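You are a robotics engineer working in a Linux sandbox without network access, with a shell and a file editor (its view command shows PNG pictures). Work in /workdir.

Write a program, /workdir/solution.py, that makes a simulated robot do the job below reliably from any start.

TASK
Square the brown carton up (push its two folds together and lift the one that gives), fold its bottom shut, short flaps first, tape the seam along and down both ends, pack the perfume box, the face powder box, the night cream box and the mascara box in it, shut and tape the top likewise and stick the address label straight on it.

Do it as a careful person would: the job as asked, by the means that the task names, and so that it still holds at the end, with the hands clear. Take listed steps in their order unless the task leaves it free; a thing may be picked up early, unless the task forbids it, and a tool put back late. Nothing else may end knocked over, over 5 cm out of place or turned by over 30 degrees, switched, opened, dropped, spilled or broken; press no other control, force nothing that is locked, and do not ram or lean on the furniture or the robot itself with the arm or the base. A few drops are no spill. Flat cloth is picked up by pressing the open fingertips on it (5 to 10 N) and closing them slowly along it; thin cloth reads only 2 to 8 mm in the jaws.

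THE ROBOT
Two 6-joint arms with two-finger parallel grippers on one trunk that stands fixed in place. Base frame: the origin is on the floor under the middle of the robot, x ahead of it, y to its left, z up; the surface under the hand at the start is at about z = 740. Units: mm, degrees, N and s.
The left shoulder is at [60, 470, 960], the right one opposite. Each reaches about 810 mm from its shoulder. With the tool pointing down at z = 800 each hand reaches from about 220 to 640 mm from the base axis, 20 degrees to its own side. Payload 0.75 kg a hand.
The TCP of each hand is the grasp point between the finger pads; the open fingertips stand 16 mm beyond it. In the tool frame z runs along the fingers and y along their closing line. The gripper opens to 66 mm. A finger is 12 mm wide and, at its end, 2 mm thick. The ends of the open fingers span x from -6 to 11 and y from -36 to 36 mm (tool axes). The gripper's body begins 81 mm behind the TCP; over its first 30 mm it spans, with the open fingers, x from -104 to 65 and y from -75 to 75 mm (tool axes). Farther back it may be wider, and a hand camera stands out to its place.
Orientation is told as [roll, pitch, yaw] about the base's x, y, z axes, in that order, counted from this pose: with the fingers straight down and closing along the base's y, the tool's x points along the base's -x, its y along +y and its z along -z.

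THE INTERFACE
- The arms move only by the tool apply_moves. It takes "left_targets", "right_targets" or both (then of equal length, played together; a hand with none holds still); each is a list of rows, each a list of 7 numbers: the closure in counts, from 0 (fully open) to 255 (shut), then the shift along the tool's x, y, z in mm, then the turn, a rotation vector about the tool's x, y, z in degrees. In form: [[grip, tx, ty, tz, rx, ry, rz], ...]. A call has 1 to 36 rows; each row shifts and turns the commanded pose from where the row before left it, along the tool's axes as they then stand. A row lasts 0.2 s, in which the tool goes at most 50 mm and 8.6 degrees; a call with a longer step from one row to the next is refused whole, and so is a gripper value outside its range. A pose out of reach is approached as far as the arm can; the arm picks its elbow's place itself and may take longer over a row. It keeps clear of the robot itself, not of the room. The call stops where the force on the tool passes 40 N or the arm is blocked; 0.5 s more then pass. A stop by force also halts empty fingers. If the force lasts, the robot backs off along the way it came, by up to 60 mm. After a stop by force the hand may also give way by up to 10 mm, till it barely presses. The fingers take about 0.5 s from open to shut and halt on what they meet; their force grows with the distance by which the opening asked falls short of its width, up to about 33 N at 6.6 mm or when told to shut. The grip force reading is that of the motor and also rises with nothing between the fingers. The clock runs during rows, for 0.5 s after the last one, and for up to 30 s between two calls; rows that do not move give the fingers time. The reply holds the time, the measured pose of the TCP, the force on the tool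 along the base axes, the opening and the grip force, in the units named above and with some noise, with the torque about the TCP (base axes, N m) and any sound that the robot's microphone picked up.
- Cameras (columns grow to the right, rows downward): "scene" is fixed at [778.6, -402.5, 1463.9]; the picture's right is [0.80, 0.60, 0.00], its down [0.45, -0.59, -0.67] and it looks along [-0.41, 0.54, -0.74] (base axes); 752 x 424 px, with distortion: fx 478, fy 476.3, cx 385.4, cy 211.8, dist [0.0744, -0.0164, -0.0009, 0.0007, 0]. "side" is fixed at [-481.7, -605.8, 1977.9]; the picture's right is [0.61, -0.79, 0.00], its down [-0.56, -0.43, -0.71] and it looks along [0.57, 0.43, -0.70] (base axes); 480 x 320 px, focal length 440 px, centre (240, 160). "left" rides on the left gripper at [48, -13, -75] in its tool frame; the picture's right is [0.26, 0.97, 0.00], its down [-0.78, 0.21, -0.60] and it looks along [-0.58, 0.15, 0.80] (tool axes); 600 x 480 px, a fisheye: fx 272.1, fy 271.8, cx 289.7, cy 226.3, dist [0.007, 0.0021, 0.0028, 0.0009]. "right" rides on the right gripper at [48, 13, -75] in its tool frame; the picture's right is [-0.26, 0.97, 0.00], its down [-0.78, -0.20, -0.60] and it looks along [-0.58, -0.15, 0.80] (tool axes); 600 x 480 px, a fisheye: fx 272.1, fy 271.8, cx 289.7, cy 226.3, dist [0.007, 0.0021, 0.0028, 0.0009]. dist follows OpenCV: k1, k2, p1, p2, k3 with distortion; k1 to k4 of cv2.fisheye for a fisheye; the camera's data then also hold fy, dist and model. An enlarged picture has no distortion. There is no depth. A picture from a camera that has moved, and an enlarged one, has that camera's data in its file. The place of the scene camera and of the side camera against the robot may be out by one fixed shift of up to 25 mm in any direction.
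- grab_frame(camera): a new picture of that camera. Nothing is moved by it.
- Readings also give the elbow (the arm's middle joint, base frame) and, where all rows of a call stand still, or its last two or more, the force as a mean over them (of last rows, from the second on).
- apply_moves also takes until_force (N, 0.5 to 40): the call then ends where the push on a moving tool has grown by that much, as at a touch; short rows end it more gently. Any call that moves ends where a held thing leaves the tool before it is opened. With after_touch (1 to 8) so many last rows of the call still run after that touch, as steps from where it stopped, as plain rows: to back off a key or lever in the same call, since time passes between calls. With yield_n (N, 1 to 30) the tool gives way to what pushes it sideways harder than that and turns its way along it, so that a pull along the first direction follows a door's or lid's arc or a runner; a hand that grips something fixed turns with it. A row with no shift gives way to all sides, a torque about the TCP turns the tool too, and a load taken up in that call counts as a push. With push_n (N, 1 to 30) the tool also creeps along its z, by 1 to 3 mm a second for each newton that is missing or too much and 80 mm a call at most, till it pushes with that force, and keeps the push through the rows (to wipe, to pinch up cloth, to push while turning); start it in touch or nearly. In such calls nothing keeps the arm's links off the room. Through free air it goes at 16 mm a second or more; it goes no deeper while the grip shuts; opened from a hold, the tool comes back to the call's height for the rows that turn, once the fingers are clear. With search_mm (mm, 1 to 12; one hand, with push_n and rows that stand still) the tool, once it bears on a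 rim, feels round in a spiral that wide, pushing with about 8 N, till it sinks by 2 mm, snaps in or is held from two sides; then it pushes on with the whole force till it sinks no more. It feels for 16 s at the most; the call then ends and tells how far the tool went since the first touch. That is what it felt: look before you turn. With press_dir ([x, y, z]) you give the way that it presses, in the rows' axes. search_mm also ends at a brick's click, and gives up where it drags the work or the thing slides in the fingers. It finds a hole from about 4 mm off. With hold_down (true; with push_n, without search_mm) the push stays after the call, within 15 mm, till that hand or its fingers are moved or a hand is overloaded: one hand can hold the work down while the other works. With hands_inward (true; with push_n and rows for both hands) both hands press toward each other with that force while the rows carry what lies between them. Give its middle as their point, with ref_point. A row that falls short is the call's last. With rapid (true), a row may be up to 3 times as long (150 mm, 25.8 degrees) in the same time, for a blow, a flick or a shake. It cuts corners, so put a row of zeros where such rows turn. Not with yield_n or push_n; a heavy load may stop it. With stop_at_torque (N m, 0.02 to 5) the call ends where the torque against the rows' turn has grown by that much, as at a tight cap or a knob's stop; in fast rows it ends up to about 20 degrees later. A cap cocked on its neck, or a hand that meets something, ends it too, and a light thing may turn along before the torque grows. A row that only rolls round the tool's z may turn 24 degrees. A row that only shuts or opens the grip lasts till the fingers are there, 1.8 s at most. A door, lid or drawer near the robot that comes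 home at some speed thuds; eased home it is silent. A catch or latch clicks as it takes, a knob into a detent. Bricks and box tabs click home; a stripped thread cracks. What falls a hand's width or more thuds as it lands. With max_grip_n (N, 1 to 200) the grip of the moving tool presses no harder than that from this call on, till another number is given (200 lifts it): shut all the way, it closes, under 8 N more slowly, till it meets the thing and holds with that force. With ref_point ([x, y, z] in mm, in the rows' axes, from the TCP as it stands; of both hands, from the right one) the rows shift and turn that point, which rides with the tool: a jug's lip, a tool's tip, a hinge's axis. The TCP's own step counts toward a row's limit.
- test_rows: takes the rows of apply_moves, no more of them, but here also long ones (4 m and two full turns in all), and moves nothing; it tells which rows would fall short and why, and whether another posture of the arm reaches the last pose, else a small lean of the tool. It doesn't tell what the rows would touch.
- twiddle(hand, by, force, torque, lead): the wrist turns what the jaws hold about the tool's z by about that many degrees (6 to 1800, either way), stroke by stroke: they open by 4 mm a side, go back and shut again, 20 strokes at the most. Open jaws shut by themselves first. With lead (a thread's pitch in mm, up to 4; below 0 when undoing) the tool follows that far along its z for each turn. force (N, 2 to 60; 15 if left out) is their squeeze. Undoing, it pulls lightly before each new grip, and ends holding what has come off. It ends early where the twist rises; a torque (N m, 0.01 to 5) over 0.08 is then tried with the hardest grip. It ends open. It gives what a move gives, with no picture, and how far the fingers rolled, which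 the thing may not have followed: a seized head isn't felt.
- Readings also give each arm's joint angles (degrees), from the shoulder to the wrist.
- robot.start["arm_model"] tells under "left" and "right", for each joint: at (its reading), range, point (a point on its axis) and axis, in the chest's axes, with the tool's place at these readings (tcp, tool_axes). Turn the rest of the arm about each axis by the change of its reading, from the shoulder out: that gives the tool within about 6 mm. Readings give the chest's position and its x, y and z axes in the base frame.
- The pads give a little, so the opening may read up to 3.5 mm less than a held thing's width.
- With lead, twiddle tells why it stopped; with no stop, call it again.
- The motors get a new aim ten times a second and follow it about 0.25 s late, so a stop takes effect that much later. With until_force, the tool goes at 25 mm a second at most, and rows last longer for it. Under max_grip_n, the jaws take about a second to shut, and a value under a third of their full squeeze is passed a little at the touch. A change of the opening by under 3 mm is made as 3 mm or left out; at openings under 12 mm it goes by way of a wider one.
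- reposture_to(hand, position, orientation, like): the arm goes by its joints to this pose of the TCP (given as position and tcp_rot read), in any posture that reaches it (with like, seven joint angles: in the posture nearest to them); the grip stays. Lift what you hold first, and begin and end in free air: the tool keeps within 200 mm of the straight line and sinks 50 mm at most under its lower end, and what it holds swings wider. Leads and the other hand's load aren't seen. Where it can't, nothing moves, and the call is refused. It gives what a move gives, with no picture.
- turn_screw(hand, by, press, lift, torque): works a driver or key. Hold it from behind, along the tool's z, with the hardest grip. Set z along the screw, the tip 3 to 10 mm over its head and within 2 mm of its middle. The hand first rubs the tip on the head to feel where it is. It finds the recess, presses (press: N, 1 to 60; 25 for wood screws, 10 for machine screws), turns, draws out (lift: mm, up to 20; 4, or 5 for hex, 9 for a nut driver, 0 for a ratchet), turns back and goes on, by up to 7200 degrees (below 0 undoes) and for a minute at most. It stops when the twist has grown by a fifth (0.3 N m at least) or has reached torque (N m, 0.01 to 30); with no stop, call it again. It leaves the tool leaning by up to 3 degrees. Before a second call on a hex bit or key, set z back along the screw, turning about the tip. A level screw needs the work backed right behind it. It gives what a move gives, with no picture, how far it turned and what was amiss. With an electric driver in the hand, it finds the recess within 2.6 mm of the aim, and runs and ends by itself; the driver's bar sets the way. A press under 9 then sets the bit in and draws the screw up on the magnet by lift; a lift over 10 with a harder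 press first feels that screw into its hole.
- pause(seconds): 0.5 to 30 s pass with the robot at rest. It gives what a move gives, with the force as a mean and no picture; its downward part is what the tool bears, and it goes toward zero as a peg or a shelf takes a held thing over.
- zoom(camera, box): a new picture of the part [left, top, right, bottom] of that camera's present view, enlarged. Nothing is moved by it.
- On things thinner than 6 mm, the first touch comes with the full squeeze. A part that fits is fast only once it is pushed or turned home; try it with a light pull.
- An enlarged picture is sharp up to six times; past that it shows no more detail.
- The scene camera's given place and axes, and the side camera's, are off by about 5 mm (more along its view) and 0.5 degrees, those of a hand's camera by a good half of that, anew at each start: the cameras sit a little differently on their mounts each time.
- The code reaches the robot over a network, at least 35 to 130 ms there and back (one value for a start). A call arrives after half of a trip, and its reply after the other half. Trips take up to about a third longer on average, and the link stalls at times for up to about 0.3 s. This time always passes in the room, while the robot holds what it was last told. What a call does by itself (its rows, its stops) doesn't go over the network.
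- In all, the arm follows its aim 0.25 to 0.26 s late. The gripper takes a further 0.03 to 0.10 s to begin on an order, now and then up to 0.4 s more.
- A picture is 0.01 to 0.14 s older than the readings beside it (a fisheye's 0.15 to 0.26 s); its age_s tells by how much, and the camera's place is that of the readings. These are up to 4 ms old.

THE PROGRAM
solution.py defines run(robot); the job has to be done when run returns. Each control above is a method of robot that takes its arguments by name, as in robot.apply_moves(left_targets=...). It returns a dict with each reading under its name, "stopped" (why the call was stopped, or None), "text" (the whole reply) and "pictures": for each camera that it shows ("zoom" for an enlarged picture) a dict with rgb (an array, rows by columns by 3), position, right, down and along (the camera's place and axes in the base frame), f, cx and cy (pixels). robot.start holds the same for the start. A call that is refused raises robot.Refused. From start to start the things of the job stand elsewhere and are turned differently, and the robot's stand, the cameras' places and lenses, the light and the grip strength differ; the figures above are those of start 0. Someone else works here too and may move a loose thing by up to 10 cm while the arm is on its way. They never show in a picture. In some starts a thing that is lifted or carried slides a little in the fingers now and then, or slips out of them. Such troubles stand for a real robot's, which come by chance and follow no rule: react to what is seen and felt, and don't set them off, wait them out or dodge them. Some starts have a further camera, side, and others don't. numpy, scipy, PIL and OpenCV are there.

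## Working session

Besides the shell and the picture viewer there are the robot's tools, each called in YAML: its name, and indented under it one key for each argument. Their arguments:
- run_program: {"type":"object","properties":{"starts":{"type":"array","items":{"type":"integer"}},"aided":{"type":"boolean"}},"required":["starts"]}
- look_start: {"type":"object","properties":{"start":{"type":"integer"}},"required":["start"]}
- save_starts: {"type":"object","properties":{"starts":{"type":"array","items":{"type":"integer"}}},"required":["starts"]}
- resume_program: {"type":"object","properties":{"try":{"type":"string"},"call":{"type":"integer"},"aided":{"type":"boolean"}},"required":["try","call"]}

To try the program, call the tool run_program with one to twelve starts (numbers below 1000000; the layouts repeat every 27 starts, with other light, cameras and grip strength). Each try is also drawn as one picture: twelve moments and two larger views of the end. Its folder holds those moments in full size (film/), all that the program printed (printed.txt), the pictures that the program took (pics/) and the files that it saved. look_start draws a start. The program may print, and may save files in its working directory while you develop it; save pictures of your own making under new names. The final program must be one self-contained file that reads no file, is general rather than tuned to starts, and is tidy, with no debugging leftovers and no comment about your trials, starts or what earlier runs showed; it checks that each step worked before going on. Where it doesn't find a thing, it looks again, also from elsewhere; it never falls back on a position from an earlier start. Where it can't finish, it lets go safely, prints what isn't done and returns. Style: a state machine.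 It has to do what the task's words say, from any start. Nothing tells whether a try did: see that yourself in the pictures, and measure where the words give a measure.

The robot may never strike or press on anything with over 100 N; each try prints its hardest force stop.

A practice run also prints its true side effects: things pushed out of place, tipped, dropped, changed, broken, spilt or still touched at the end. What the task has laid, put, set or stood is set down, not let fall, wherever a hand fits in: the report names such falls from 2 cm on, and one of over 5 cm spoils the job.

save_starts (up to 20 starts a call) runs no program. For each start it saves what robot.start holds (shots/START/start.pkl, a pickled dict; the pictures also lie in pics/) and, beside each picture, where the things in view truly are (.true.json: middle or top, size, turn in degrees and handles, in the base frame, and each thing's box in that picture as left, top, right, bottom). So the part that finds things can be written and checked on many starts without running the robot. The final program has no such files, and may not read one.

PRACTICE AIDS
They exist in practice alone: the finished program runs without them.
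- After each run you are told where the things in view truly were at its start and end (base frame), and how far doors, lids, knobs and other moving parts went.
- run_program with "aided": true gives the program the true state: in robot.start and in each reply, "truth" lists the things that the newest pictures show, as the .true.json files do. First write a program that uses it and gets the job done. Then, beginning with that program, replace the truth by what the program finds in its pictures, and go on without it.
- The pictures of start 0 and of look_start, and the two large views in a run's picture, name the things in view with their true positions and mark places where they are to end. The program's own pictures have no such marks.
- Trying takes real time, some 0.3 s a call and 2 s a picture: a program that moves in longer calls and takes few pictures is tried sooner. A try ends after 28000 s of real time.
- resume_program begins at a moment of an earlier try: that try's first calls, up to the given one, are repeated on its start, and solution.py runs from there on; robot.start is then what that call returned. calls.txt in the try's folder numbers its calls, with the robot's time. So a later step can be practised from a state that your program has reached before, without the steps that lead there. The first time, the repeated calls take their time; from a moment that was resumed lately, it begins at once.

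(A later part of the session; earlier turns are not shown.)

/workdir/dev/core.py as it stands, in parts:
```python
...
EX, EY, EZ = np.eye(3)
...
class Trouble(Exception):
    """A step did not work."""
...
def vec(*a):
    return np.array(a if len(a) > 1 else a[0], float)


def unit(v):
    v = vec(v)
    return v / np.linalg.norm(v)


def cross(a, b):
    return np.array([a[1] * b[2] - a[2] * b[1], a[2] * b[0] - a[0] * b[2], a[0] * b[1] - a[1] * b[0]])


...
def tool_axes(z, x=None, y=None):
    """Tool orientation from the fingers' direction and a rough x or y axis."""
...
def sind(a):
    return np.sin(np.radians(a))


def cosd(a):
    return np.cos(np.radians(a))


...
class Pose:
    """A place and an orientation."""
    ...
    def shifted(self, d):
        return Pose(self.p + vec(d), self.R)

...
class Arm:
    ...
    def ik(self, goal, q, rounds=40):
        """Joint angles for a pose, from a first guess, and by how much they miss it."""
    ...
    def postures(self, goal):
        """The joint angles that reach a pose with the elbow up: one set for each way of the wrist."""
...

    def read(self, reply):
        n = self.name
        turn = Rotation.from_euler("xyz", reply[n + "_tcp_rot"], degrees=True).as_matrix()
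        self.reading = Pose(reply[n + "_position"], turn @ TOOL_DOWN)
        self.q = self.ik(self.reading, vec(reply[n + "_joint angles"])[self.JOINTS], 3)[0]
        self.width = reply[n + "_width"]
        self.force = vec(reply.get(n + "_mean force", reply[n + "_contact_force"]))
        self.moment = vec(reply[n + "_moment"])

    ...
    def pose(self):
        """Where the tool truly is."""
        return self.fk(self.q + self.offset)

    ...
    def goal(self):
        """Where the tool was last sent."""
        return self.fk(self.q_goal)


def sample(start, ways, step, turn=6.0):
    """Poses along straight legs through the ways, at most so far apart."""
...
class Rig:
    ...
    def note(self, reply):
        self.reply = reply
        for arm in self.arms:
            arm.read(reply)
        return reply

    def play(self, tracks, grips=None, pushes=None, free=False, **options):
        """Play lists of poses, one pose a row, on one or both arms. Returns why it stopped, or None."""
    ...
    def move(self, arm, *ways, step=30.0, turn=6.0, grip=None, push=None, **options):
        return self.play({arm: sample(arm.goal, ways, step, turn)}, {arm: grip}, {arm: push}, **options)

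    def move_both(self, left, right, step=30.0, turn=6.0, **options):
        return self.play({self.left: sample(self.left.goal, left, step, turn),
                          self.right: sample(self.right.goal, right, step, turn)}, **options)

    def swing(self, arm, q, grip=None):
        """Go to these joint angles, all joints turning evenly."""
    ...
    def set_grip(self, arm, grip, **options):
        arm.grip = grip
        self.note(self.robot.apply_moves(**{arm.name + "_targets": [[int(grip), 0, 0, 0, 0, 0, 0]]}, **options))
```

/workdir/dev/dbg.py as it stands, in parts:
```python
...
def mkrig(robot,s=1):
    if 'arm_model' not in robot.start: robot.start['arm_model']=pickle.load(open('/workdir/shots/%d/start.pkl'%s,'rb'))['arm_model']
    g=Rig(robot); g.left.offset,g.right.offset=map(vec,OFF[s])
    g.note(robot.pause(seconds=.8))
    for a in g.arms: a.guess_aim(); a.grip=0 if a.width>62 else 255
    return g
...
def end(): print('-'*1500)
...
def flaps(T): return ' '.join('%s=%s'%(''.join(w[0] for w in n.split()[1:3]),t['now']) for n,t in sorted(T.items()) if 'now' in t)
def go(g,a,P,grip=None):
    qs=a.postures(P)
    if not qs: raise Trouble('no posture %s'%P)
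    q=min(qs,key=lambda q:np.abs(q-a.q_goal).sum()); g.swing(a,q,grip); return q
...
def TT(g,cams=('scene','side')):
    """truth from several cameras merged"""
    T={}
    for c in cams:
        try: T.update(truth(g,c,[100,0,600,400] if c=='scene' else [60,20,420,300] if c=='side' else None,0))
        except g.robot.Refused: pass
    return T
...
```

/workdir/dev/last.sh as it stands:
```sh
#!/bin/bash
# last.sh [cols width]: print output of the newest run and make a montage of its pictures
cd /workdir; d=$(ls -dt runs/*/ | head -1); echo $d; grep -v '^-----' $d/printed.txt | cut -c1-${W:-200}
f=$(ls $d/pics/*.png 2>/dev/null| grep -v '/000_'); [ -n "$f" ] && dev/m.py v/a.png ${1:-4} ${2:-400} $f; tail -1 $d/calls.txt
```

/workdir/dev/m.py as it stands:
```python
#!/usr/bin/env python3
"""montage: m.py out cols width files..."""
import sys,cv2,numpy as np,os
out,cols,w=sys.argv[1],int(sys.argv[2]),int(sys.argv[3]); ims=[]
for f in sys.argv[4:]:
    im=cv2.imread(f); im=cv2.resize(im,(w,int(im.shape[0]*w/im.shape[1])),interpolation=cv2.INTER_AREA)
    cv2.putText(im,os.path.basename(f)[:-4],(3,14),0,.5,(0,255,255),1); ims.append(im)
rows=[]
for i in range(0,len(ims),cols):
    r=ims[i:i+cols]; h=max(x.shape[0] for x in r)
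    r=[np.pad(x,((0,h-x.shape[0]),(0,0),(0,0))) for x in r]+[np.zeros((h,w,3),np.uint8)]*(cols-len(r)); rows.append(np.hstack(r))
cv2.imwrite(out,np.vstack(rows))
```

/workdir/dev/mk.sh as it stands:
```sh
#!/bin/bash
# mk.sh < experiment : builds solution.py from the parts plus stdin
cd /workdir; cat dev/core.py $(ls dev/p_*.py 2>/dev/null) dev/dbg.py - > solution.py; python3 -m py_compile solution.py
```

resume_program:
  try: "033_start1"
  call: 58
  aided: true

```text
start 1: the program ran to its end; ended at 115 s after 20 calls; force stops 0; side effects: pc carton back bottom is still touched; picture: runs/034_start1/film.png
truly, at the start (base frame, mm): perfume box middle [323.0, 280.0, 757.0], turned 13.0 degrees; brown carton inside top [355.0, 105.0, 813.0], turned -90.0 degrees; face powder box middle [459.0, -317.0, 752.0], turned -10.0 degrees; night cream box middle [473.0, 291.0, 758.0], turned 164.0 degrees; mascara box middle [359.0, -225.0, 751.0], turned 175.0 degrees; address label middle [513.0, -240.0, 815.0], turned -90.0 degrees; brown carton left bottom flap middle [318.0, 135.0, 748.0], turned to 0.0 degrees (shut 90.0, open 0.0); brown carton front bottom flap middle [314.0, 105.0, 742.0], turned to 0.0 degrees (shut 90.0, open 0.0); brown carton left wall middle [395.0, 135.0, 748.0], turned to 2.0 degrees (shut 90.0, open 0.0); brown carton back bottom flap middle [314.0, -35.0, 751.0], turned to 0.0 degrees (shut 90.0, open 0.0); brown carton right bottom flap middle [318.0, -65.0, 744.0], turned to -0.0 degrees (shut 90.0, open 0.0); brown carton left top flap middle [472.0, 135.0, 748.0], turned to 0.0 degrees (shut 90.0, open 0.0); brown carton front top flap middle [476.0, 105.0, 742.0], turned to 0.0 degrees (shut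 90.0, open 0.0); brown carton back wall middle [395.0, -35.0, 751.0], turned to 178.0 degrees (shut 90.0, open 0.0); brown carton right wall middle [395.0, -65.0, 744.0], turned to 2.0 degrees (shut 90.0, open 0.0); brown carton back top flap middle [476.0, -35.0, 751.0], turned to 0.0 degrees (shut 90.0, open 0.0)
truly, at the end (base frame, mm): brown carton middle [364.0, 30.0, 858.0], turned -91.0 degrees; perfume box middle [323.0, 280.0, 757.0], turned 13.0 degrees; brown carton inside top [436.0, 29.0, 897.0], turned -91.0 degrees; face powder box middle [459.0, -317.0, 752.0], turned -10.0 degrees; night cream box middle [472.0, 292.0, 758.0], turned 163.0 degrees; mascara box middle [359.0, -225.0, 751.0], turned 175.0 degrees; address label middle [513.0, -240.0, 815.0], turned -90.0 degrees; brown carton back bottom flap middle [507.0, 16.0, 938.0], turned to 1.2 degrees (shut 90.0, open 0.0); brown carton left wall middle [438.0, 125.0, 857.0], turned to 85.5 degrees (shut 90.0, open 0.0); brown carton right bottom flap middle [433.0, -78.0, 935.0], turned to 0.1 degrees (shut 90.0, open 0.0); brown carton left bottom flap middle [439.0, 125.0, 935.0], turned to -0.0 degrees (shut 90.0, open 0.0); brown carton back wall middle [507.0, 16.0, 856.0], turned to 94.5 degrees (shut 90.0, open 0.0); brown carton left top flap middle [437.0, 125.0, 780.0], turned to -0.4 degrees (shut 90.0, open 0.0); brown carton right wall middle [433.0, -78.0, 857.0], turned to 85.5 degrees (shut 90.0, open 0.0); brown carton front bottom flap middle [365.0, 30.0, 940.0], turned to 0.7 degrees (shut 90.0, open 0.0); brown carton back top flap middle [503.0, 16.0, 775.0], turned to 3.2 degrees (shut 90.0, open 0.0)
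truly, parts that move: brown carton left bottom flap turns from 90 (shut) to 0 (open) degrees: 0 at the start, 0 to 0 on the way, -0 at the end; brown carton front bottom flap turns from 90 (shut) to 0 (open) degrees: 0 at the start, 0 to 0.7 on the way, 0.7 at the end; brown carton left wall turns from 90 (shut) to 0 (open) degrees: 2 at the start, 2 to 135 on the way, 85.5 at the end; brown carton back bottom flap turns from 90 (shut) to 0 (open) degrees: 0 at the start, -0.9 to 2.1 on the way, 1.2 at the end; brown carton right bottom flap turns from 90 (shut) to 0 (open) degrees: -0 at the start, -0 to 0.1 on the way, 0.1 at the end; brown carton left top flap turns from 90 (shut) to 0 (open) degrees: 0 at the start, -0.4 to 0 on the way, -0.4 at the end; brown carton front top flap turns from 90 (shut) to 0 (open) degrees: 0 at the start, 0 to 0.5 on the way, 0.5 at the end; brown carton back wall turns from 90 (shut) to 0 (open) degrees: 178 at the start, 45 to 178 on the way, 94.5 at the end
100 bb=0.4 bw=85.1 fb=0.7 ft=0.5 lb=-0.0 lt=0.0 lw=94.9 rb=0.1 rw=94.9 [ 5.1 -0.7 -4.1]
  back bb=0.3 bw=117.1 fb=0.7 ft=0.5 lb=-0.0 lt=0.0 lw=62.9 rb=0.1 rw=62.9 [-4.  -0.8  1.6]
115 bb=0.3 bt=-0.1 bw=69.1 fb=0.7 lb=-0.0 lt=0.0 lw=110.9 rb=0.1 rw=110.9 [ 0.7  2.4 -3. ]
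  back bb=0.2 bw=113.6 fb=0.7 ft=0.5 lb=-0.0 lt=0.0 lw=66.4 rb=0.1 rw=66.4 [-3.7  1.   0.5]
130 bb=0.2 bt=-0.0 bw=52.1 fb=0.7 lb=-0.0 lt=0.0 lw=128.0 rb=0.1 rw=127.9 [-5.3  4.3  1. ]
  back bb=0.2 bw=102.1 fb=0.7 ft=0.5 lb=-0.0 lt=0.0 lw=77.9 rb=0.1 rw=77.9 [-3.2  0.8  0.5]
145 bb=2.1 bt=3.2 bw=45.0 fb=0.7 lb=-0.0 lt=-0.3 lw=135.0 rb=0.1 rw=135.0 [-7.2  7.6  2.7]
  back bb=1.2 bt=3.2 bw=94.5 fb=0.7 lb=-0.0 lt=-0.4 lw=85.5 rb=0.1 rw=85.5 [-4.4  0.9  1.3]
------------------------------------------------------------------------------------------------------------------------------------------------------------------------------------------------------------------------------------------------------------------------------------------------------------------------------------------------------------------------------------------------------------------------------------------------------------------------------------------------------------------------------------------------------------------------------------------------------------------------------------------------------------------------------------------------------------------------------------------------------------------------------------------------------------------------------------------------------------------------------------------------------------------------------------------------------------------------------------------------------------------------------------------------------------------------------------------------------------------------------------------------------------------------------------------------------------------------------------------------------------------------------------------------------------------------------------------------------------------------------------------------------------------------------------------------------------------------------------------------------------------------------------------------------------
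```

```bash
cd /workdir; W=330 dev/last.sh 5 300
```

```text
runs/034_start1/
100 bb=0.4 bw=85.1 fb=0.7 ft=0.5 lb=-0.0 lt=0.0 lw=94.9 rb=0.1 rw=94.9 [ 5.1 -0.7 -4.1]
  back bb=0.3 bw=117.1 fb=0.7 ft=0.5 lb=-0.0 lt=0.0 lw=62.9 rb=0.1 rw=62.9 [-4.  -0.8  1.6]
115 bb=0.3 bt=-0.1 bw=69.1 fb=0.7 lb=-0.0 lt=0.0 lw=110.9 rb=0.1 rw=110.9 [ 0.7  2.4 -3. ]
  back bb=0.2 bw=113.6 fb=0.7 ft=0.5 lb=-0.0 lt=0.0 lw=66.4 rb=0.1 rw=66.4 [-3.7  1.   0.5]
130 bb=0.2 bt=-0.0 bw=52.1 fb=0.7 lb=-0.0 lt=0.0 lw=128.0 rb=0.1 rw=127.9 [-5.3  4.3  1. ]
  back bb=0.2 bw=102.1 fb=0.7 ft=0.5 lb=-0.0 lt=0.0 lw=77.9 rb=0.1 rw=77.9 [-3.2  0.8  0.5]
145 bb=2.1 bt=3.2 bw=45.0 fb=0.7 lb=-0.0 lt=-0.3 lw=135.0 rb=0.1 rw=135.0 [-7.2  7.6  2.7]
  back bb=1.2 bt=3.2 bw=94.5 fb=0.7 lb=-0.0 lt=-0.4 lw=85.5 rb=0.1 rw=85.5 [-4.4  0.9  1.3]
78 114.7 s zoom
```

View /workdir/v/a.png

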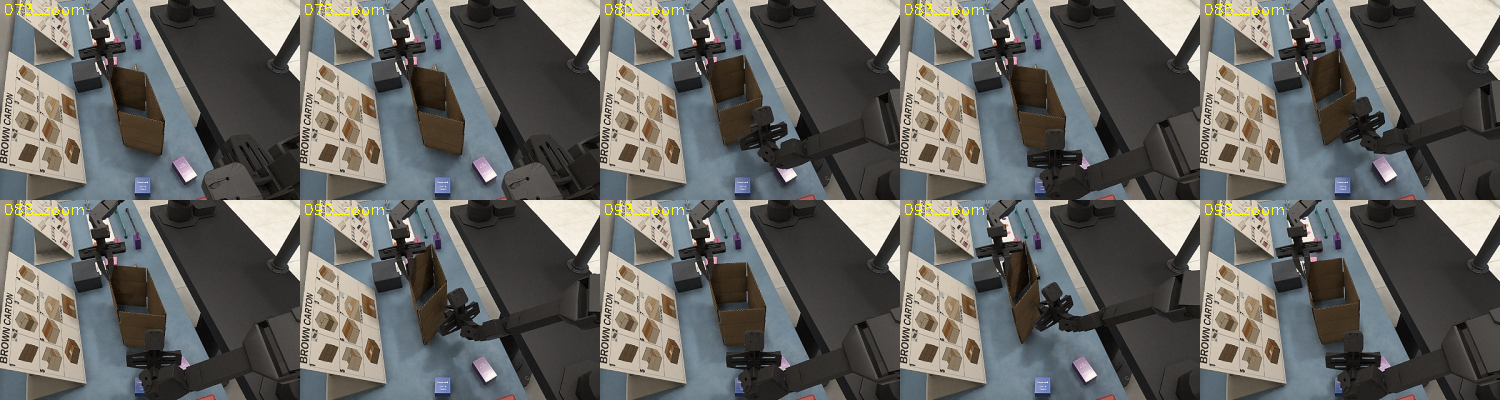

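```bash
cd /workdir
dev/mk.sh <<'E'
def run(robot):
    g=mkrig(robot); L,R=g.arms; C=vec(4,0,16)
    T=TT(g,('side',)); H=vec(T['c left bottom flap']['pivot']); d=unit(T['c left bottom flap']['axis']); n=cross(EZ,d); n*=np.sign(n[1]); print(H,n)
    def at(f,off=0):
        lam=np.interp(f,[0,90,135],[60,25,10]); up=-n*sind(f)+EZ*cosd(f); out=n*cosd(f)+EZ*sind(f)
        return Pose(H+up*48+out*(7+off),tool_axes(-n*sind(lam)-EZ*cosd(lam),x=n))@Pose(-C)
    g.move(L,at(0,40),at(0,15),free=True)
    for top in (30,60,90,115,135):
        g.play({L:[at(t) for t in np.arange(0,top+1,5)]}); T=TT(g,('side',)); print(top,flaps(T),L.force,L.pose.p-L.goal.p)
        g.play({L:[at(t) for t in np.arange(top,-1,-8)]+[at(0,15)]}); T=TT(g,('side',)); print('  back',flaps(T),L.force)
    g.note(robot.pause(seconds=20)); T=TT(g,('side',)); print('  later',flaps(T))
    end()
E
```

```text
(no output)
```

resume_program:
  try: "034_start1"
  call: 78
  aided: true

```text
start 1: the program ran to its end; ended at 176 s after 25 calls; force stops 0; side effects: pc carton back bottom is still touched; picture: runs/035_start1/film.png
truly, at the start (base frame, mm): perfume box middle [323.0, 280.0, 757.0], turned 13.0 degrees; brown carton inside top [355.0, 105.0, 813.0], turned -90.0 degrees; face powder box middle [459.0, -317.0, 752.0], turned -10.0 degrees; night cream box middle [473.0, 291.0, 758.0], turned 164.0 degrees; mascara box middle [359.0, -225.0, 751.0], turned 175.0 degrees; address label middle [513.0, -240.0, 815.0], turned -90.0 degrees; brown carton left bottom flap middle [318.0, 135.0, 748.0], turned to 0.0 degrees (shut 90.0, open 0.0); brown carton front bottom flap middle [314.0, 105.0, 742.0], turned to 0.0 degrees (shut 90.0, open 0.0); brown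 carton left wall middle [395.0, 135.0, 748.0], turned to 2.0 degrees (shut 90.0, open 0.0); brown carton back bottom flap middle [314.0, -35.0, 751.0], turned to 0.0 degrees (shut 90.0, open 0.0); brown carton right bottom flap middle [318.0, -65.0, 744.0], turned to -0.0 degrees (shut 90.0, open 0.0); brown carton left top flap middle [472.0, 135.0, 748.0], turned to 0.0 degrees (shut 90.0, open 0.0); brown carton front top flap middle [476.0, 105.0, 742.0], turned to 0.0 degrees (shut 90.0, open 0.0); brown carton back wall middle [395.0, -35.0, 751.0], turned to 178.0 degrees (shut 90.0, open 0.0); brown carton right wall middle [395.0, -65.0, 744.0], turned to 2.0 degrees (shut 90.0, open 0.0); brown carton back top flap middle [476.0, -35.0, 751.0], turned to 0.0 degrees (shut 90.0, open 0.0)
truly, at the end (base frame, mm): brown carton middle [364.0, 21.0, 859.0], turned -92.0 degrees; perfume box middle [323.0, 280.0, 757.0], turned 13.0 degrees; brown carton inside top [436.0, 18.0, 897.0], turned -92.0 degrees; face powder box middle [459.0, -317.0, 752.0], turned -10.0 degrees; night cream box middle [472.0, 292.0, 758.0], turned 163.0 degrees; mascara box middle [359.0, -225.0, 751.0], turned 175.0 degrees; address label middle [513.0, -240.0, 815.0], turned -90.0 degrees; brown carton left bottom flap middle [441.0, 119.0, 935.0], turned to 1.5 degrees (shut 90.0, open 0.0); brown carton back bottom flap middle [508.0, 15.0, 938.0], turned to 1.0 degrees (shut 90.0, open 0.0); brown carton right bottom flap middle [433.0, -84.0, 935.0], turned to 0.1 degrees (shut 90.0, open 0.0); brown carton left wall middle [440.0, 120.0, 858.0], turned to 90.0 degrees (shut 90.0, open 0.0); brown carton back wall middle [507.0, 15.0, 856.0], turned to 90.0 degrees (shut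 90.0, open 0.0); brown carton right wall middle [431.0, -84.0, 858.0], turned to 90.0 degrees (shut 90.0, open 0.0); brown carton front bottom flap middle [366.0, 21.0, 941.0], turned to 0.6 degrees (shut 90.0, open 0.0); brown carton left top flap middle [438.0, 121.0, 780.0], turned to -1.3 degrees (shut 90.0, open 0.0); brown carton back top flap middle [504.0, 16.0, 775.0], turned to 2.0 degrees (shut 90.0, open 0.0)
truly, parts that move: brown carton left bottom flap turns from 90 (shut) to 0 (open) degrees: 0 at the start, 0 to 3.5 on the way, 1.5 at the end; brown carton front bottom flap turns from 90 (shut) to 0 (open) degrees: 0 at the start, 0 to 0.7 on the way, 0.6 at the end; brown carton left wall turns from 90 (shut) to 0 (open) degrees: 2 at the start, 2 to 135 on the way, 90 at the end; brown carton back bottom flap turns from 90 (shut) to 0 (open) degrees: 0 at the start, -0.5 to 2.1 on the way, 1 at the end; brown carton right bottom flap turns from 90 (shut) to 0 (open) degrees: -0 at the start, -0 to 0.1 on the way, 0.1 at the end; brown carton left top flap turns from 90 (shut) to 0 (open) degrees: 0 at the start, -1.3 to 0 on the way, -1.3 at the end; brown carton front top flap turns from 90 (shut) to 0 (open) degrees: 0 at the start, 0 to 0.5 on the way, 0.5 at the end; brown carton back wall turns from 90 (shut) to 0 (open) degrees: 178 at the start, 45 to 178 on the way, 90 at the end
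b=0.1 rw=101.3 [-3.4  4.2  0.1] [ 1.5  1.6 -0.1]
  back bb=1.1 bt=3.2 bw=94.5 fb=0.7 lb=1.5 lt=-0.4 lw=85.5 rb=0.1 rw=85.5 [ 5.6 -2.5 -2.2]
60 bb=1.1 bt=3.2 bw=62.8 fb=0.7 lb=2.8 lt=-0.4 lw=117.2 rb=0.1 rw=117.2 [-5.   4.7  0. ] [0.5 0.6 0.7]
  back bb=1.0 bt=3.2 bw=94.5 fb=0.7 lb=1.5 lt=-0.4 lw=85.5 rb=0.1 rw=85.5 [ 4.9 -2.8 -1. ]
90 bb=-0.2 bt=3.3 bw=51.4 fb=0.7 lb=3.5 lt=-0.4 lw=128.6 rb=0.1 rw=128.6 [-4.8  6.8  1.2] [1.7 1.8 3.3]
  back bb=1.0 bt=2.0 bw=94.5 fb=0.7 lb=1.5 lt=-0.4 lw=85.5 rb=0.1 rw=85.5 [ 5.5 -1.7 -1.7]
115 bb=-0.1 bt=3.0 bw=45.0 fb=0.7 lb=2.7 lt=-0.4 lw=135.0 rb=0.1 rw=135.0 [-6.6  8.4  5.3] [1.4 0.8 6.5]
  back bb=1.0 bt=2.0 bw=91.8 fb=0.7 lb=1.5 lt=-0.4 lw=88.2 rb=0.1 rw=88.2 [ 5.2 -2.2 -0.8]
135 bb=-0.5 bt=4.6 bw=45.0 fb=0.6 lb=3.2 lt=-1.3 lw=135.0 rb=0.1 rw=135.0 [-8.1  8.7 13.4] [ 6.7  1.  16.5]
  back bb=1.0 bt=2.0 bw=90.0 fb=0.6 lb=1.5 lt=-1.3 lw=90.0 rb=0.1 rw=90.0 [ 5.6 -2.6 -3. ]
  later bb=1.0 bt=2.0 bw=90.0 fb=0.6 lb=1.5 lt=-1.3 lw=90.0 rb=0.1 rw=90.0
---------------------------------------------------------------------------------------------------------------------------------------------------------------------------------------------------------------------------------------------------------------------------------------------------------------------------------------------------------------------------------------------------------------------------------------------------------------------------------------------------------------------------------------------------------------------------------------------------------------------------------------------------------------------------------------------------------------------------------------------------------------------------------------------------------------------------------------------------------------------------------------------------------------------------------------------------------------------------------------------------------------------------------------------------------------------------------------------------------------------------------------------------------------------------------------------------------------------------------------------------------------------------------------------------------------------------------------------------------------------------------------------------------------------------------------------------------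---------------------------------------------------------------------------------------------------
```

```bash
cd /workdir; W=330 dev/last.sh 4 400 >/dev/null; grep -v '^---' $(ls -dt runs/*/ | head -1)printed.txt | head -3
```

```text
[438. 125. 899.] [ 0.1  1.  -0. ]
30 bb=1.1 bt=3.2 bw=78.7 fb=0.7 lb=2.5 lt=-0.4 lw=101.3 rb=0.1 rw=101.3 [-3.4  4.2  0.1] [ 1.5  1.6 -0.1]
  back bb=1.1 bt=3.2 bw=94.5 fb=0.7 lb=1.5 lt=-0.4 lw=85.5 rb=0.1 rw=85.5 [ 5.6 -2.5 -2.2]
```

View /workdir/v/a.png

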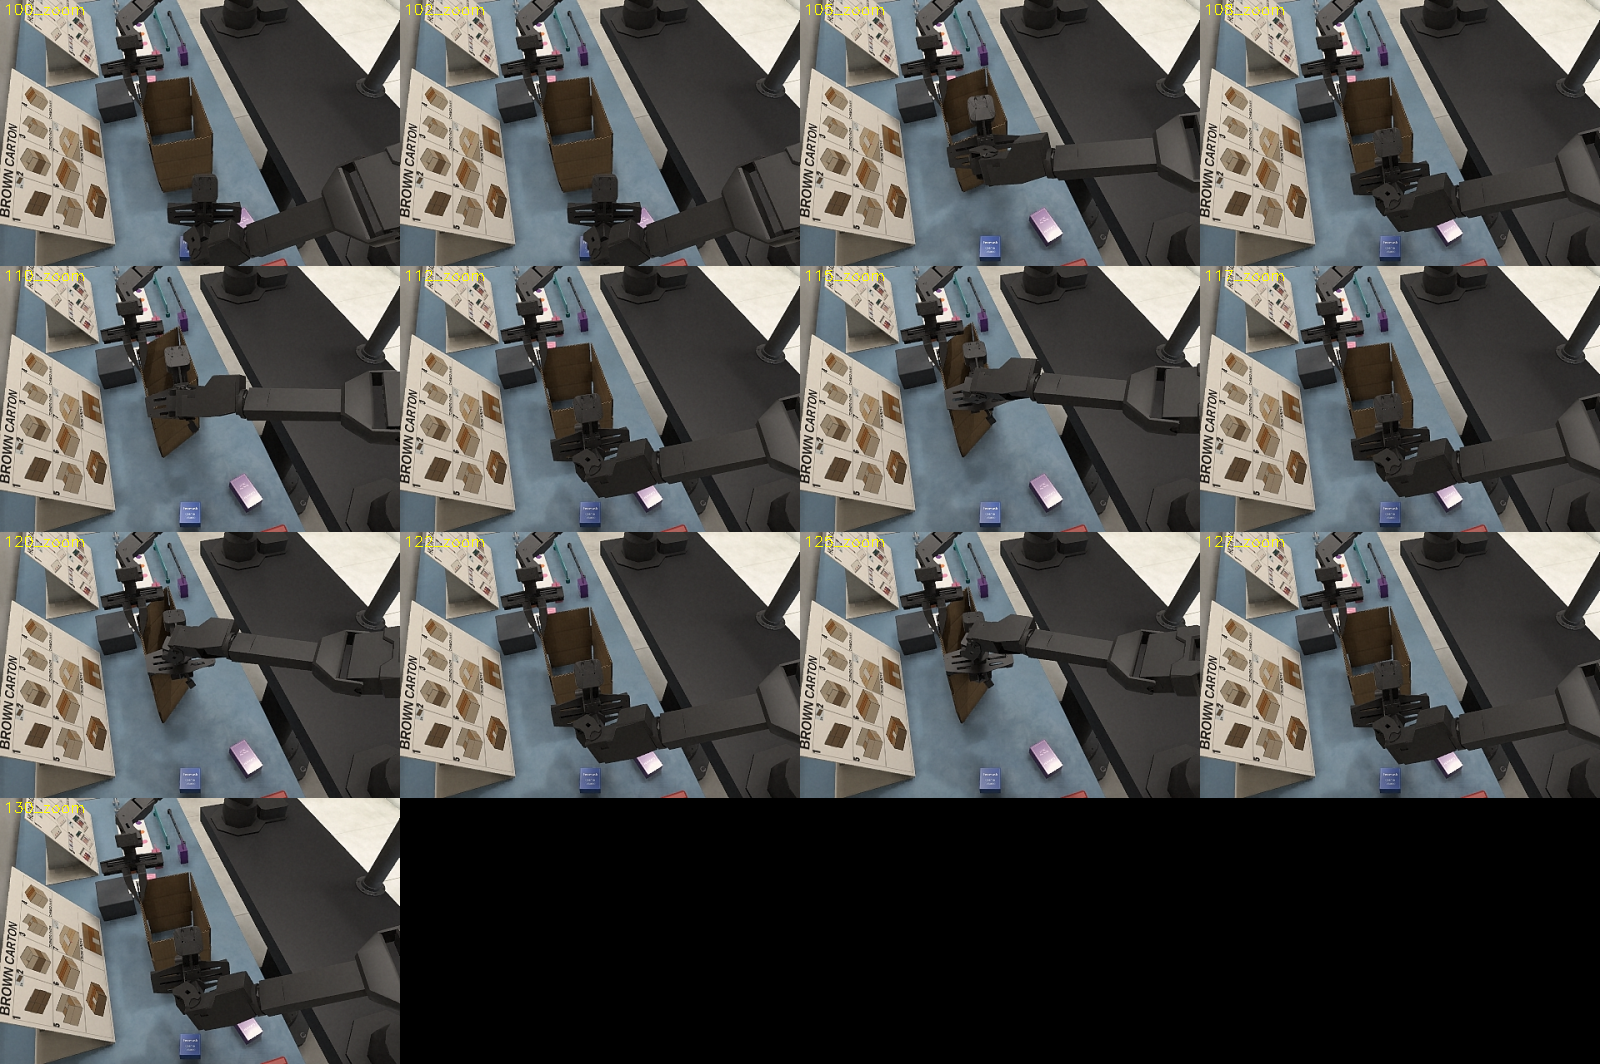

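```bash
cd /workdir
dev/mk.sh <<'E'
def run(robot):
    g=mkrig(robot); L,R=g.arms; C=vec(4,0,16)
    G=R.goal; g.set_grip(R,150); g.move(R,G.shifted((0,-20,50)),G.shifted((-60,-150,80)),grip=150)
    T=TT(g,('side',)); print(flaps(T)); Hs={L:vec(T['c left bottom flap']['pivot']),R:vec(T['c right bottom flap']['pivot'])}; n0=unit(Hs[L]-Hs[R]); print(Hs.values())
    def at(a,f,off=0):
        n=n0*a.side; lam=np.interp(f,[0,90,135],[55,30,22]); up=-n*sind(f)+EZ*cosd(f); out=n*cosd(f)+EZ*sind(f)
        return Pose(Hs[a]+up*48+out*(5+off)-EX*8,tool_axes(-n*sind(lam)-EZ*cosd(lam),x=EX))@Pose(-C)
    for a in g.arms: print(go(g,a,at(a,0,50),255))
    g.move_both([at(L,0,15)],[at(R,0,15)],free=True)
    for top in (30,60,90,115,135):
        g.play({a:[at(a,t) for t in np.arange(0,top+1,5)] for a in g.arms}); T=TT(g,('side',)); print(top,flaps(T),L.force,L.pose.p-L.goal.p,R.force,R.pose.p-R.goal.p)
        g.play({a:[at(a,t) for t in np.arange(top,-1,-8)]+[at(a,0,10)] for a in g.arms}); T=TT(g,('side',)); print('  back',flaps(T),T['c back wall']['centre'])
    g.note(robot.pause(seconds=20)); T=TT(g,('side',)); print('  later',flaps(T))
    end()
E
```

```text
(no output)
```

resume_program:
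  try: "035_start1"
  call: 103
  aided: true

```text
start 1: the program crashed; ended at 197 s after 8 calls; force stops 0; side effects: none; picture: runs/036_start1/film.png
truly, at the start (base frame, mm): perfume box middle [323.0, 280.0, 757.0], turned 13.0 degrees; brown carton inside top [355.0, 105.0, 813.0], turned -90.0 degrees; face powder box middle [459.0, -317.0, 752.0], turned -10.0 degrees; night cream box middle [473.0, 291.0, 758.0], turned 164.0 degrees; mascara box middle [359.0, -225.0, 751.0], turned 175.0 degrees; address label middle [513.0, -240.0, 815.0], turned -90.0 degrees; brown carton left bottom flap middle [318.0, 135.0, 748.0], turned to 0.0 degrees (shut 90.0, open 0.0); brown carton front bottom flap middle [314.0, 105.0, 742.0], turned to 0.0 degrees (shut 90.0, open 0.0); brown carton left wall middle [395.0, 135.0, 748.0], turned to 2.0 degrees (shut 90.0, open 0.0); brown carton back bottom flap middle [314.0, -35.0, 751.0], turned to 0.0 degrees (shut 90.0, open 0.0); brown carton right bottom flap middle [318.0, -65.0, 744.0], turned to -0.0 degrees (shut 90.0, open 0.0); brown carton left top flap middle [472.0, 135.0, 748.0], turned to 0.0 degrees (shut 90.0, open 0.0); brown carton front top flap middle [476.0, 105.0, 742.0], turned to 0.0 degrees (shut 90.0, open 0.0); brown carton back wall middle [395.0, -35.0, 751.0], turned to 178.0 degrees (shut 90.0, open 0.0); brown carton right wall middle [395.0, -65.0, 744.0], turned to 2.0 degrees (shut 90.0, open 0.0); brown carton back top flap middle [476.0, -35.0, 751.0], turned to 0.0 degrees (shut 90.0, open 0.0)
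truly, at the end (base frame, mm): brown carton middle [359.0, 21.0, 856.0], turned -92.0 degrees; perfume box middle [323.0, 280.0, 757.0], turned 13.0 degrees; brown carton inside top [431.0, 18.0, 896.0], turned -92.0 degrees; face powder box middle [459.0, -317.0, 752.0], turned -10.0 degrees; night cream box middle [472.0, 292.0, 758.0], turned 163.0 degrees; mascara box middle [359.0, -225.0, 751.0], turned 175.0 degrees; address label middle [513.0, -240.0, 815.0], turned -90.0 degrees; brown carton right bottom flap middle [427.0, -83.0, 934.0], turned to 0.1 degrees (shut 90.0, open 0.0); brown carton left bottom flap middle [435.0, 119.0, 934.0], turned to 1.5 degrees (shut 90.0, open 0.0); brown carton right wall middle [427.0, -83.0, 856.0], turned to 90.0 degrees (shut 90.0, open 0.0); brown carton left wall middle [435.0, 120.0, 856.0], turned to 90.0 degrees (shut 90.0, open 0.0); brown carton front bottom flap middle [360.0, 21.0, 938.0], turned to 0.6 degrees (shut 90.0, open 0.0); brown carton back bottom flap middle [502.0, 16.0, 938.0], turned to 1.0 degrees (shut 90.0, open 0.0); brown carton right top flap middle [427.0, -83.0, 779.0], turned to -0.0 degrees (shut 90.0, open 0.0); brown carton left top flap middle [435.0, 121.0, 779.0], turned to -1.3 degrees (shut 90.0, open 0.0); brown carton back wall middle [503.0, 16.0, 856.0], turned to 90.0 degrees (shut 90.0, open 0.0)
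truly, parts that move: brown carton left bottom flap turns from 90 (shut) to 0 (open) degrees: 0 at the start, 0 to 3.5 on the way, 1.5 at the end; brown carton front bottom flap turns from 90 (shut) to 0 (open) degrees: 0 at the start, 0 to 0.7 on the way, 0.6 at the end; brown carton left wall turns from 90 (shut) to 0 (open) degrees: 2 at the start, 2 to 135 on the way, 90 at the end; brown carton back bottom flap turns from 90 (shut) to 0 (open) degrees: 0 at the start, -0.5 to 1.2 on the way, 1 at the end; brown carton right bottom flap turns from 90 (shut) to 0 (open) degrees: -0 at the start, -0 to 0.1 on the way, 0.1 at the end; brown carton left top flap turns from 90 (shut) to 0 (open) degrees: 0 at the start, -1.3 to 0 on the way, -1.3 at the end; brown carton front top flap turns from 90 (shut) to 0 (open) degrees: 0 at the start, 0 to 0.6 on the way, 0.6 at the end; brown carton back wall turns from 90 (shut) to 0 (open) degrees: 178 at the start, 45 to 178 on the way, 90 at the end
bb=1.0 bt=1.4 bw=90.0 fb=0.6 lb=1.5 lt=-1.3 lw=90.0 rb=0.1 rw=90.0
dict_values([array([435., 120., 898.]), array([427., -83., 898.])])
[ 17.6  15.6 107.2  65.3  60.4 159.9]
[  24.2   13.9  109.9 -110.4  -51.5  -19.4]
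Traceback (most recent call last):
  File "solution.py", line 452, in run
    g.play({a:[at(a,t) for t in np.arange(0,top+1,5)] for a in g.arms}); T=TT(g,('side',)); print(top,flaps(T),L.force,L.pose.p-L.goal.p,R.force,R.pose.p-R.goal.p)
    ~~~~~~^^^^^^^^^^^^^^^^^^^^^^^^^^^^^^^^^^^^^^^^^^^^^^^^^^^^^^^^^^^^^
  File "solution.py", line 269, in play
    rows = {arm: arm.rows(padded(track), padded((grips or {}).get(arm)), padded((pushes or {}).get(arm)))
                 ~~~~~~~~^^^^^^^^^^^^^^^^^^^^^^^^^^^^^^^^^^^^^^^^^^^^^^^^^^^^^^^^^^^^^^^^^^^^^^^^^^^^^^^^
  File "solution.py", line 201, in rows
    raise Trouble("the %s arm does not reach %s" % (self.name, goal.p.round()))
<run_path>.Trouble: the left arm does not reach [423. 112. 953.]
```

```bash
cd /workdir; W=330 dev/last.sh 5 300 >/dev/null; grep -v '^---' $(ls -dt runs/*/ | head -1)printed.txt
```

```text
bb=1.0 bt=1.4 bw=90.0 fb=0.6 lb=1.5 lt=-1.3 lw=90.0 rb=0.1 rw=90.0
dict_values([array([435., 120., 898.]), array([427., -83., 898.])])
[ 17.6  15.6 107.2  65.3  60.4 159.9]
[  24.2   13.9  109.9 -110.4  -51.5  -19.4]
Traceback (most recent call last):
  File "solution.py", line 452, in run
    g.play({a:[at(a,t) for t in np.arange(0,top+1,5)] for a in g.arms}); T=TT(g,('side',)); print(top,flaps(T),L.force,L.pose.p-L.goal.p,R.force,R.pose.p-R.goal.p)
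    ~~~~~~^^^^^^^^^^^^^^^^^^^^^^^^^^^^^^^^^^^^^^^^^^^^^^^^^^^^^^^^^^^^^
  File "solution.py", line 269, in play
    rows = {arm: arm.rows(padded(track), padded((grips or {}).get(arm)), padded((pushes or {}).get(arm)))
                 ~~~~~~~~^^^^^^^^^^^^^^^^^^^^^^^^^^^^^^^^^^^^^^^^^^^^^^^^^^^^^^^^^^^^^^^^^^^^^^^^^^^^^^^^
  File "solution.py", line 201, in rows
    raise Trouble("the %s arm does not reach %s" % (self.name, goal.p.round()))
<run_path>.Trouble: the left arm does not reach [423. 112. 953.]
```

View /workdir/v/a.png

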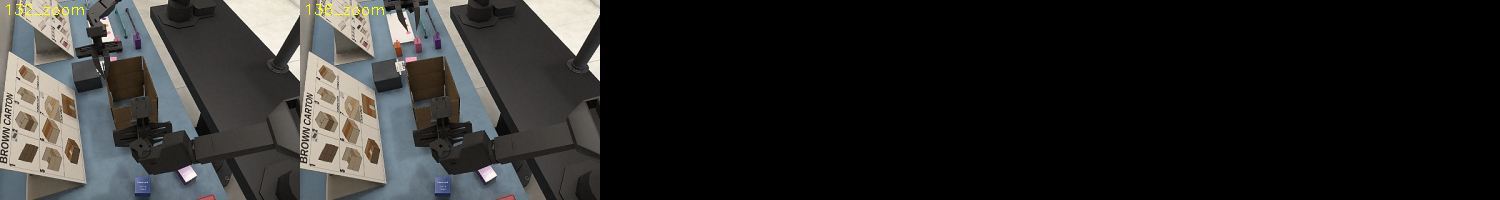

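```bash
cd /workdir; python3 - <<'E'
s=open('dev/core.py').read()
s=s.replace('''    def read(self, reply):
''','''    def follow(self, poses, q):
        """The joint angles along a path, beginning near q; None if the arm cannot follow it."""
        out = []
        for pose in poses:
            q_new, miss = self.ik(pose, q, 12)
            if miss > 1 or (out and np.abs(q_new - q).max() > 25):
                return None
            q = q_new
            out.append(q)
        return np.array(out)

    def entries(self, poses):
        """The ways in which the arm can follow a path, the one with the least swing first."""
        ways = [self.follow(poses, q) for q in self.postures(poses[0])]
        ways = [w for w in ways if w is not None and np.all(w > self.limits[:, 0] + 3) and np.all(w < self.limits[:, 1] - 3)]
        return sorted(ways, key=lambda w: np.abs(w[0] - self.q_goal).sum() + np.abs(np.diff(w, axis=0)).sum())

    def read(self, reply):
''')
open('dev/core.py','w').write(s)
E
cat >> dev/dbg.py <<'E'
def enter(g,a,ways,grip=None):
    path=[ways[0]]+sample(ways[0],ways[1:],20,5); e=a.entries(path)
    if not e: raise Trouble('no entry %s %s'%(a.name,[a.postures(w) for w in (ways[0],ways[-1])]))
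    g.swing(a,e[0][0],grip); return e[0][0]
E
dev/mk.sh <<'E'
def run(robot):
    g=mkrig(robot); L,R=g.arms; C=vec(4,0,16)
    T=TT(g,('side',)); print(flaps(T)); Hs={L:vec(T['c left bottom flap']['pivot']),R:vec(T['c right bottom flap']['pivot'])}; n0=unit(Hs[L]-Hs[R]); print(Hs.values())
    def at(a,f,off=0):
        n=n0*a.side; lam=np.interp(f,[0,90,135],[55,30,22]); up=-n*sind(f)+EZ*cosd(f); out=n*cosd(f)+EZ*sind(f)
        return Pose(Hs[a]+up*48+out*(5+off)+EX*6,tool_axes(-n*sind(lam)-EZ*cosd(lam),x=-EX))@Pose(-C)
    for a in g.arms: g.move(a,a.goal.shifted((0,40*a.side,30))); print(enter(g,a,[at(a,0,70),at(a,0),at(a,90),at(a,135)],255))
    g.move_both([at(L,0,15)],[at(R,0,15)],free=True)
    for top in (30,60,90,115,135):
        g.play({a:[at(a,t) for t in np.arange(0,top+1,5)] for a in g.arms}); T=TT(g,('side',)); print(top,flaps(T),L.force,L.pose.p-L.goal.p,R.force,R.pose.p-R.goal.p)
        g.play({a:[at(a,t) for t in np.arange(top,-1,-8)]+[at(a,0,10)] for a in g.arms}); T=TT(g,('side',)); print('  back',flaps(T),T['c back wall']['centre'])
    g.note(robot.pause(seconds=20)); T=TT(g,('side',)); print('  later',flaps(T))
    end()
E
tail -8 runs/036_start1/calls.txt
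```

```text
104 177.5 s pause
105 178.6 s apply_moves
106 180.6 s apply_moves
107 180.7 s zoom
108 188.5 s apply_moves
109 191.9 s apply_moves
110 196.0 s apply_moves
111 197.0 s apply_moves
```

resume_program:
  try: "036_start1"
  call: 107
  aided: true

```text
start 1: the program ran to its end; ended at 256 s after 29 calls; force stops 0; side effects: none; picture: runs/037_start1/film.png
truly, at the start (base frame, mm): perfume box middle [323.0, 280.0, 757.0], turned 13.0 degrees; brown carton inside top [355.0, 105.0, 813.0], turned -90.0 degrees; face powder box middle [459.0, -317.0, 752.0], turned -10.0 degrees; night cream box middle [473.0, 291.0, 758.0], turned 164.0 degrees; mascara box middle [359.0, -225.0, 751.0], turned 175.0 degrees; address label middle [513.0, -240.0, 815.0], turned -90.0 degrees; brown carton left bottom flap middle [318.0, 135.0, 748.0], turned to 0.0 degrees (shut 90.0, open 0.0); brown carton front bottom flap middle [314.0, 105.0, 742.0], turned to 0.0 degrees (shut 90.0, open 0.0); brown carton left wall middle [395.0, 135.0, 748.0], turned to 2.0 degrees (shut 90.0, open 0.0); brown carton back bottom flap middle [314.0, -35.0, 751.0], turned to 0.0 degrees (shut 90.0, open 0.0); brown carton right bottom flap middle [318.0, -65.0, 744.0], turned to -0.0 degrees (shut 90.0, open 0.0); brown carton left top flap middle [472.0, 135.0, 748.0], turned to 0.0 degrees (shut 90.0, open 0.0); brown carton front top flap middle [476.0, 105.0, 742.0], turned to 0.0 degrees (shut 90.0, open 0.0); brown carton back wall middle [395.0, -35.0, 751.0], turned to 178.0 degrees (shut 90.0, open 0.0); brown carton right wall middle [395.0, -65.0, 744.0], turned to 2.0 degrees (shut 90.0, open 0.0); brown carton back top flap middle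 [476.0, -35.0, 751.0], turned to 0.0 degrees (shut 90.0, open 0.0)
truly, at the end (base frame, mm): brown carton middle [346.0, 23.0, 856.0], turned -92.0 degrees; perfume box middle [323.0, 280.0, 757.0], turned 13.0 degrees; brown carton inside top [418.0, 20.0, 896.0], turned -92.0 degrees; face powder box middle [459.0, -317.0, 752.0], turned -10.0 degrees; night cream box middle [472.0, 292.0, 758.0], turned 163.0 degrees; mascara box middle [359.0, -225.0, 751.0], turned 175.0 degrees; address label middle [513.0, -240.0, 815.0], turned -90.0 degrees; brown carton right bottom flap middle [415.0, -50.0, 915.0], turned to 62.6 degrees (shut 90.0, open 0.0); brown carton left bottom flap middle [421.0, 89.0, 913.0], turned to 65.7 degrees (shut 90.0, open 0.0); brown carton left wall middle [423.0, 122.0, 856.0], turned to 89.8 degrees (shut 90.0, open 0.0); brown carton right wall middle [414.0, -82.0, 856.0], turned to 89.8 degrees (shut 90.0, open 0.0); brown carton back bottom flap middle [489.0, 17.0, 938.0], turned to 1.0 degrees (shut 90.0, open 0.0); brown carton front bottom flap middle [347.0, 23.0, 938.0], turned to 0.6 degrees (shut 90.0, open 0.0); brown carton back wall middle [490.0, 17.0, 856.0], turned to 90.2 degrees (shut 90.0, open 0.0); brown carton left top flap middle [423.0, 122.0, 779.0], turned to -1.3 degrees (shut 90.0, open 0.0); brown carton right top flap middle [414.0, -82.0, 779.0], turned to -0.0 degrees (shut 90.0, open 0.0)
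truly, parts that move: brown carton left bottom flap turns from 90 (shut) to 0 (open) degrees: 0 at the start, 0 to 125.4 on the way, 65.7 at the end; brown carton front bottom flap turns from 90 (shut) to 0 (open) degrees: 0 at the start, 0 to 0.6 on the way, 0.6 at the end; brown carton left wall turns from 90 (shut) to 0 (open) degrees: 2 at the start, 2 to 90 on the way, 89.8 at the end; brown carton back bottom flap turns from 90 (shut) to 0 (open) degrees: 0 at the start, 0 to 1 on the way, 1 at the end; brown carton right bottom flap turns from 90 (shut) to 0 (open) degrees: -0 at the start, -0 to 119.8 on the way, 62.6 at the end; brown carton left top flap turns from 90 (shut) to 0 (open) degrees: 0 at the start, -1.3 to 0 on the way, -1.3 at the end; brown carton front top flap turns from 90 (shut) to 0 (open) degrees: 0 at the start, 0 to 0 on the way, 0 at the end; brown carton back wall turns from 90 (shut) to 0 (open) degrees: 178 at the start, 90 to 178 on the way, 90.2 at the end
 lt=-1.3 lw=90.0 rb=41.1 rt=-0.0 rw=90.0 [-4.3  6.7  2.7] [14.9 12.2  2.8] [-3.7 -7.7  2.7] [ 14.9 -11.9   5.4]
  back bb=1.0 bw=90.2 fb=0.6 lb=20.2 lt=-1.3 lw=89.8 rb=18.4 rt=-0.0 rw=89.8 [491.0, 18.0, 856.0]
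90 bb=1.0 bw=90.3 fb=0.6 lb=81.7 lt=-1.3 lw=89.7 rb=76.5 rt=-0.0 rw=89.7 [-5.   3.2  2.8] [6.3 2.8 5.3] [-3.9 -4.   3.9] [ 8.6 -2.6  7. ]
  back bb=1.0 bw=90.2 fb=0.6 lb=40.7 lt=-1.3 lw=89.8 rb=38.0 rt=-0.0 rw=89.8 [489.0, 17.0, 856.0]
115 bb=1.0 bw=90.1 fb=0.6 lb=108.1 lt=-1.3 lw=89.9 rb=101.0 rt=-0.0 rw=89.9 [-3.4  2.6  4.2] [4.4 0.7 5.4] [-1.5 -1.4  3. ] [4.3 2.  8.5]
  back bb=1.0 bw=90.3 fb=0.6 lb=55.8 lt=-1.3 lw=89.7 rb=52.0 rt=-0.0 rw=89.7 [489.0, 17.0, 856.0]
135 bb=1.0 bw=90.2 fb=0.6 lb=125.4 lt=-1.3 lw=89.8 rb=119.8 rt=-0.0 rw=89.8 [-1.7  0.3  4.7] [ 2.3 -4.6  5.8] [-0.5  0.8  3.2] [2.8 4.6 7.9]
  back bb=1.0 bw=90.2 fb=0.6 lb=65.7 lt=-1.3 lw=89.8 rb=62.6 rt=-0.0 rw=89.8 [490.0, 17.0, 856.0]
  later bb=1.0 bw=90.2 fb=0.6 lb=65.7 lt=-1.3 lw=89.8 rb=62.6 rt=-0.0 rw=89.8
------------------------------------------------------------------------------------------------------------------------------------------------------------------------------------------------------------------------------------------------------------------------------------------------------------------------------------------------------------------------------------------------------------------------------------------------------------------------------------------------------------------------------------------------------------------------------------------------------------------------------------------------------------------------------------------------------------------------------------------------------------------------------------------------------------------------------------------------------------------------------------------------------------------------------------------------------------------------------------------------------------------------------------------------------------------------------------------------------------------------------------------------------------------------------------------------------------------------------------------------------------------------------------------------------------------------------------------------------------------------------------------------------------------------------------------------------------------------------------------------------------------------------------------------------------
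```

```bash
cd /workdir; W=330 dev/last.sh 4 380 >/dev/null; grep -v '^---' $(ls -dt runs/*/ | head -1)printed.txt
```

```text
bb=1.0 bt=1.4 bw=90.0 fb=0.6 lb=1.5 lt=-1.3 lw=90.0 rb=0.1 rw=90.0
dict_values([array([435., 120., 898.]), array([427., -83., 898.])])
[ 14.   18.3 103.1  63.3  63.9 -20.1]
[ 20.3  15.8 107.   67.6  55.  -19.8]
30 bb=1.0 bw=90.0 fb=0.6 lb=12.2 lt=-1.3 lw=90.0 rb=13.2 rt=-0.0 rw=90.0 [-3.6  7.2  0.3] [11.6 12.3  0.9] [-4.  -7.3  1.3] [ 12.  -11.6   0.9]
  back bb=1.0 bw=90.0 fb=0.6 lb=1.3 lt=-1.3 lw=90.0 rb=1.3 rt=-0.0 rw=90.0 [503.0, 17.0, 856.0]
60 bb=1.0 bw=90.0 fb=0.6 lb=44.6 lt=-1.3 lw=90.0 rb=41.1 rt=-0.0 rw=90.0 [-4.3  6.7  2.7] [14.9 12.2  2.8] [-3.7 -7.7  2.7] [ 14.9 -11.9   5.4]
  back bb=1.0 bw=90.2 fb=0.6 lb=20.2 lt=-1.3 lw=89.8 rb=18.4 rt=-0.0 rw=89.8 [491.0, 18.0, 856.0]
90 bb=1.0 bw=90.3 fb=0.6 lb=81.7 lt=-1.3 lw=89.7 rb=76.5 rt=-0.0 rw=89.7 [-5.   3.2  2.8] [6.3 2.8 5.3] [-3.9 -4.   3.9] [ 8.6 -2.6  7. ]
  back bb=1.0 bw=90.2 fb=0.6 lb=40.7 lt=-1.3 lw=89.8 rb=38.0 rt=-0.0 rw=89.8 [489.0, 17.0, 856.0]
115 bb=1.0 bw=90.1 fb=0.6 lb=108.1 lt=-1.3 lw=89.9 rb=101.0 rt=-0.0 rw=89.9 [-3.4  2.6  4.2] [4.4 0.7 5.4] [-1.5 -1.4  3. ] [4.3 2.  8.5]
  back bb=1.0 bw=90.3 fb=0.6 lb=55.8 lt=-1.3 lw=89.7 rb=52.0 rt=-0.0 rw=89.7 [489.0, 17.0, 856.0]
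135 bb=1.0 bw=90.2 fb=0.6 lb=125.4 lt=-1.3 lw=89.8 rb=119.8 rt=-0.0 rw=89.8 [-1.7  0.3  4.7] [ 2.3 -4.6  5.8] [-0.5  0.8  3.2] [2.8 4.6 7.9]
  back bb=1.0 bw=90.2 fb=0.6 lb=65.7 lt=-1.3 lw=89.8 rb=62.6 rt=-0.0 rw=89.8 [490.0, 17.0, 856.0]
  later bb=1.0 bw=90.2 fb=0.6 lb=65.7 lt=-1.3 lw=89.8 rb=62.6 rt=-0.0 rw=89.8
```

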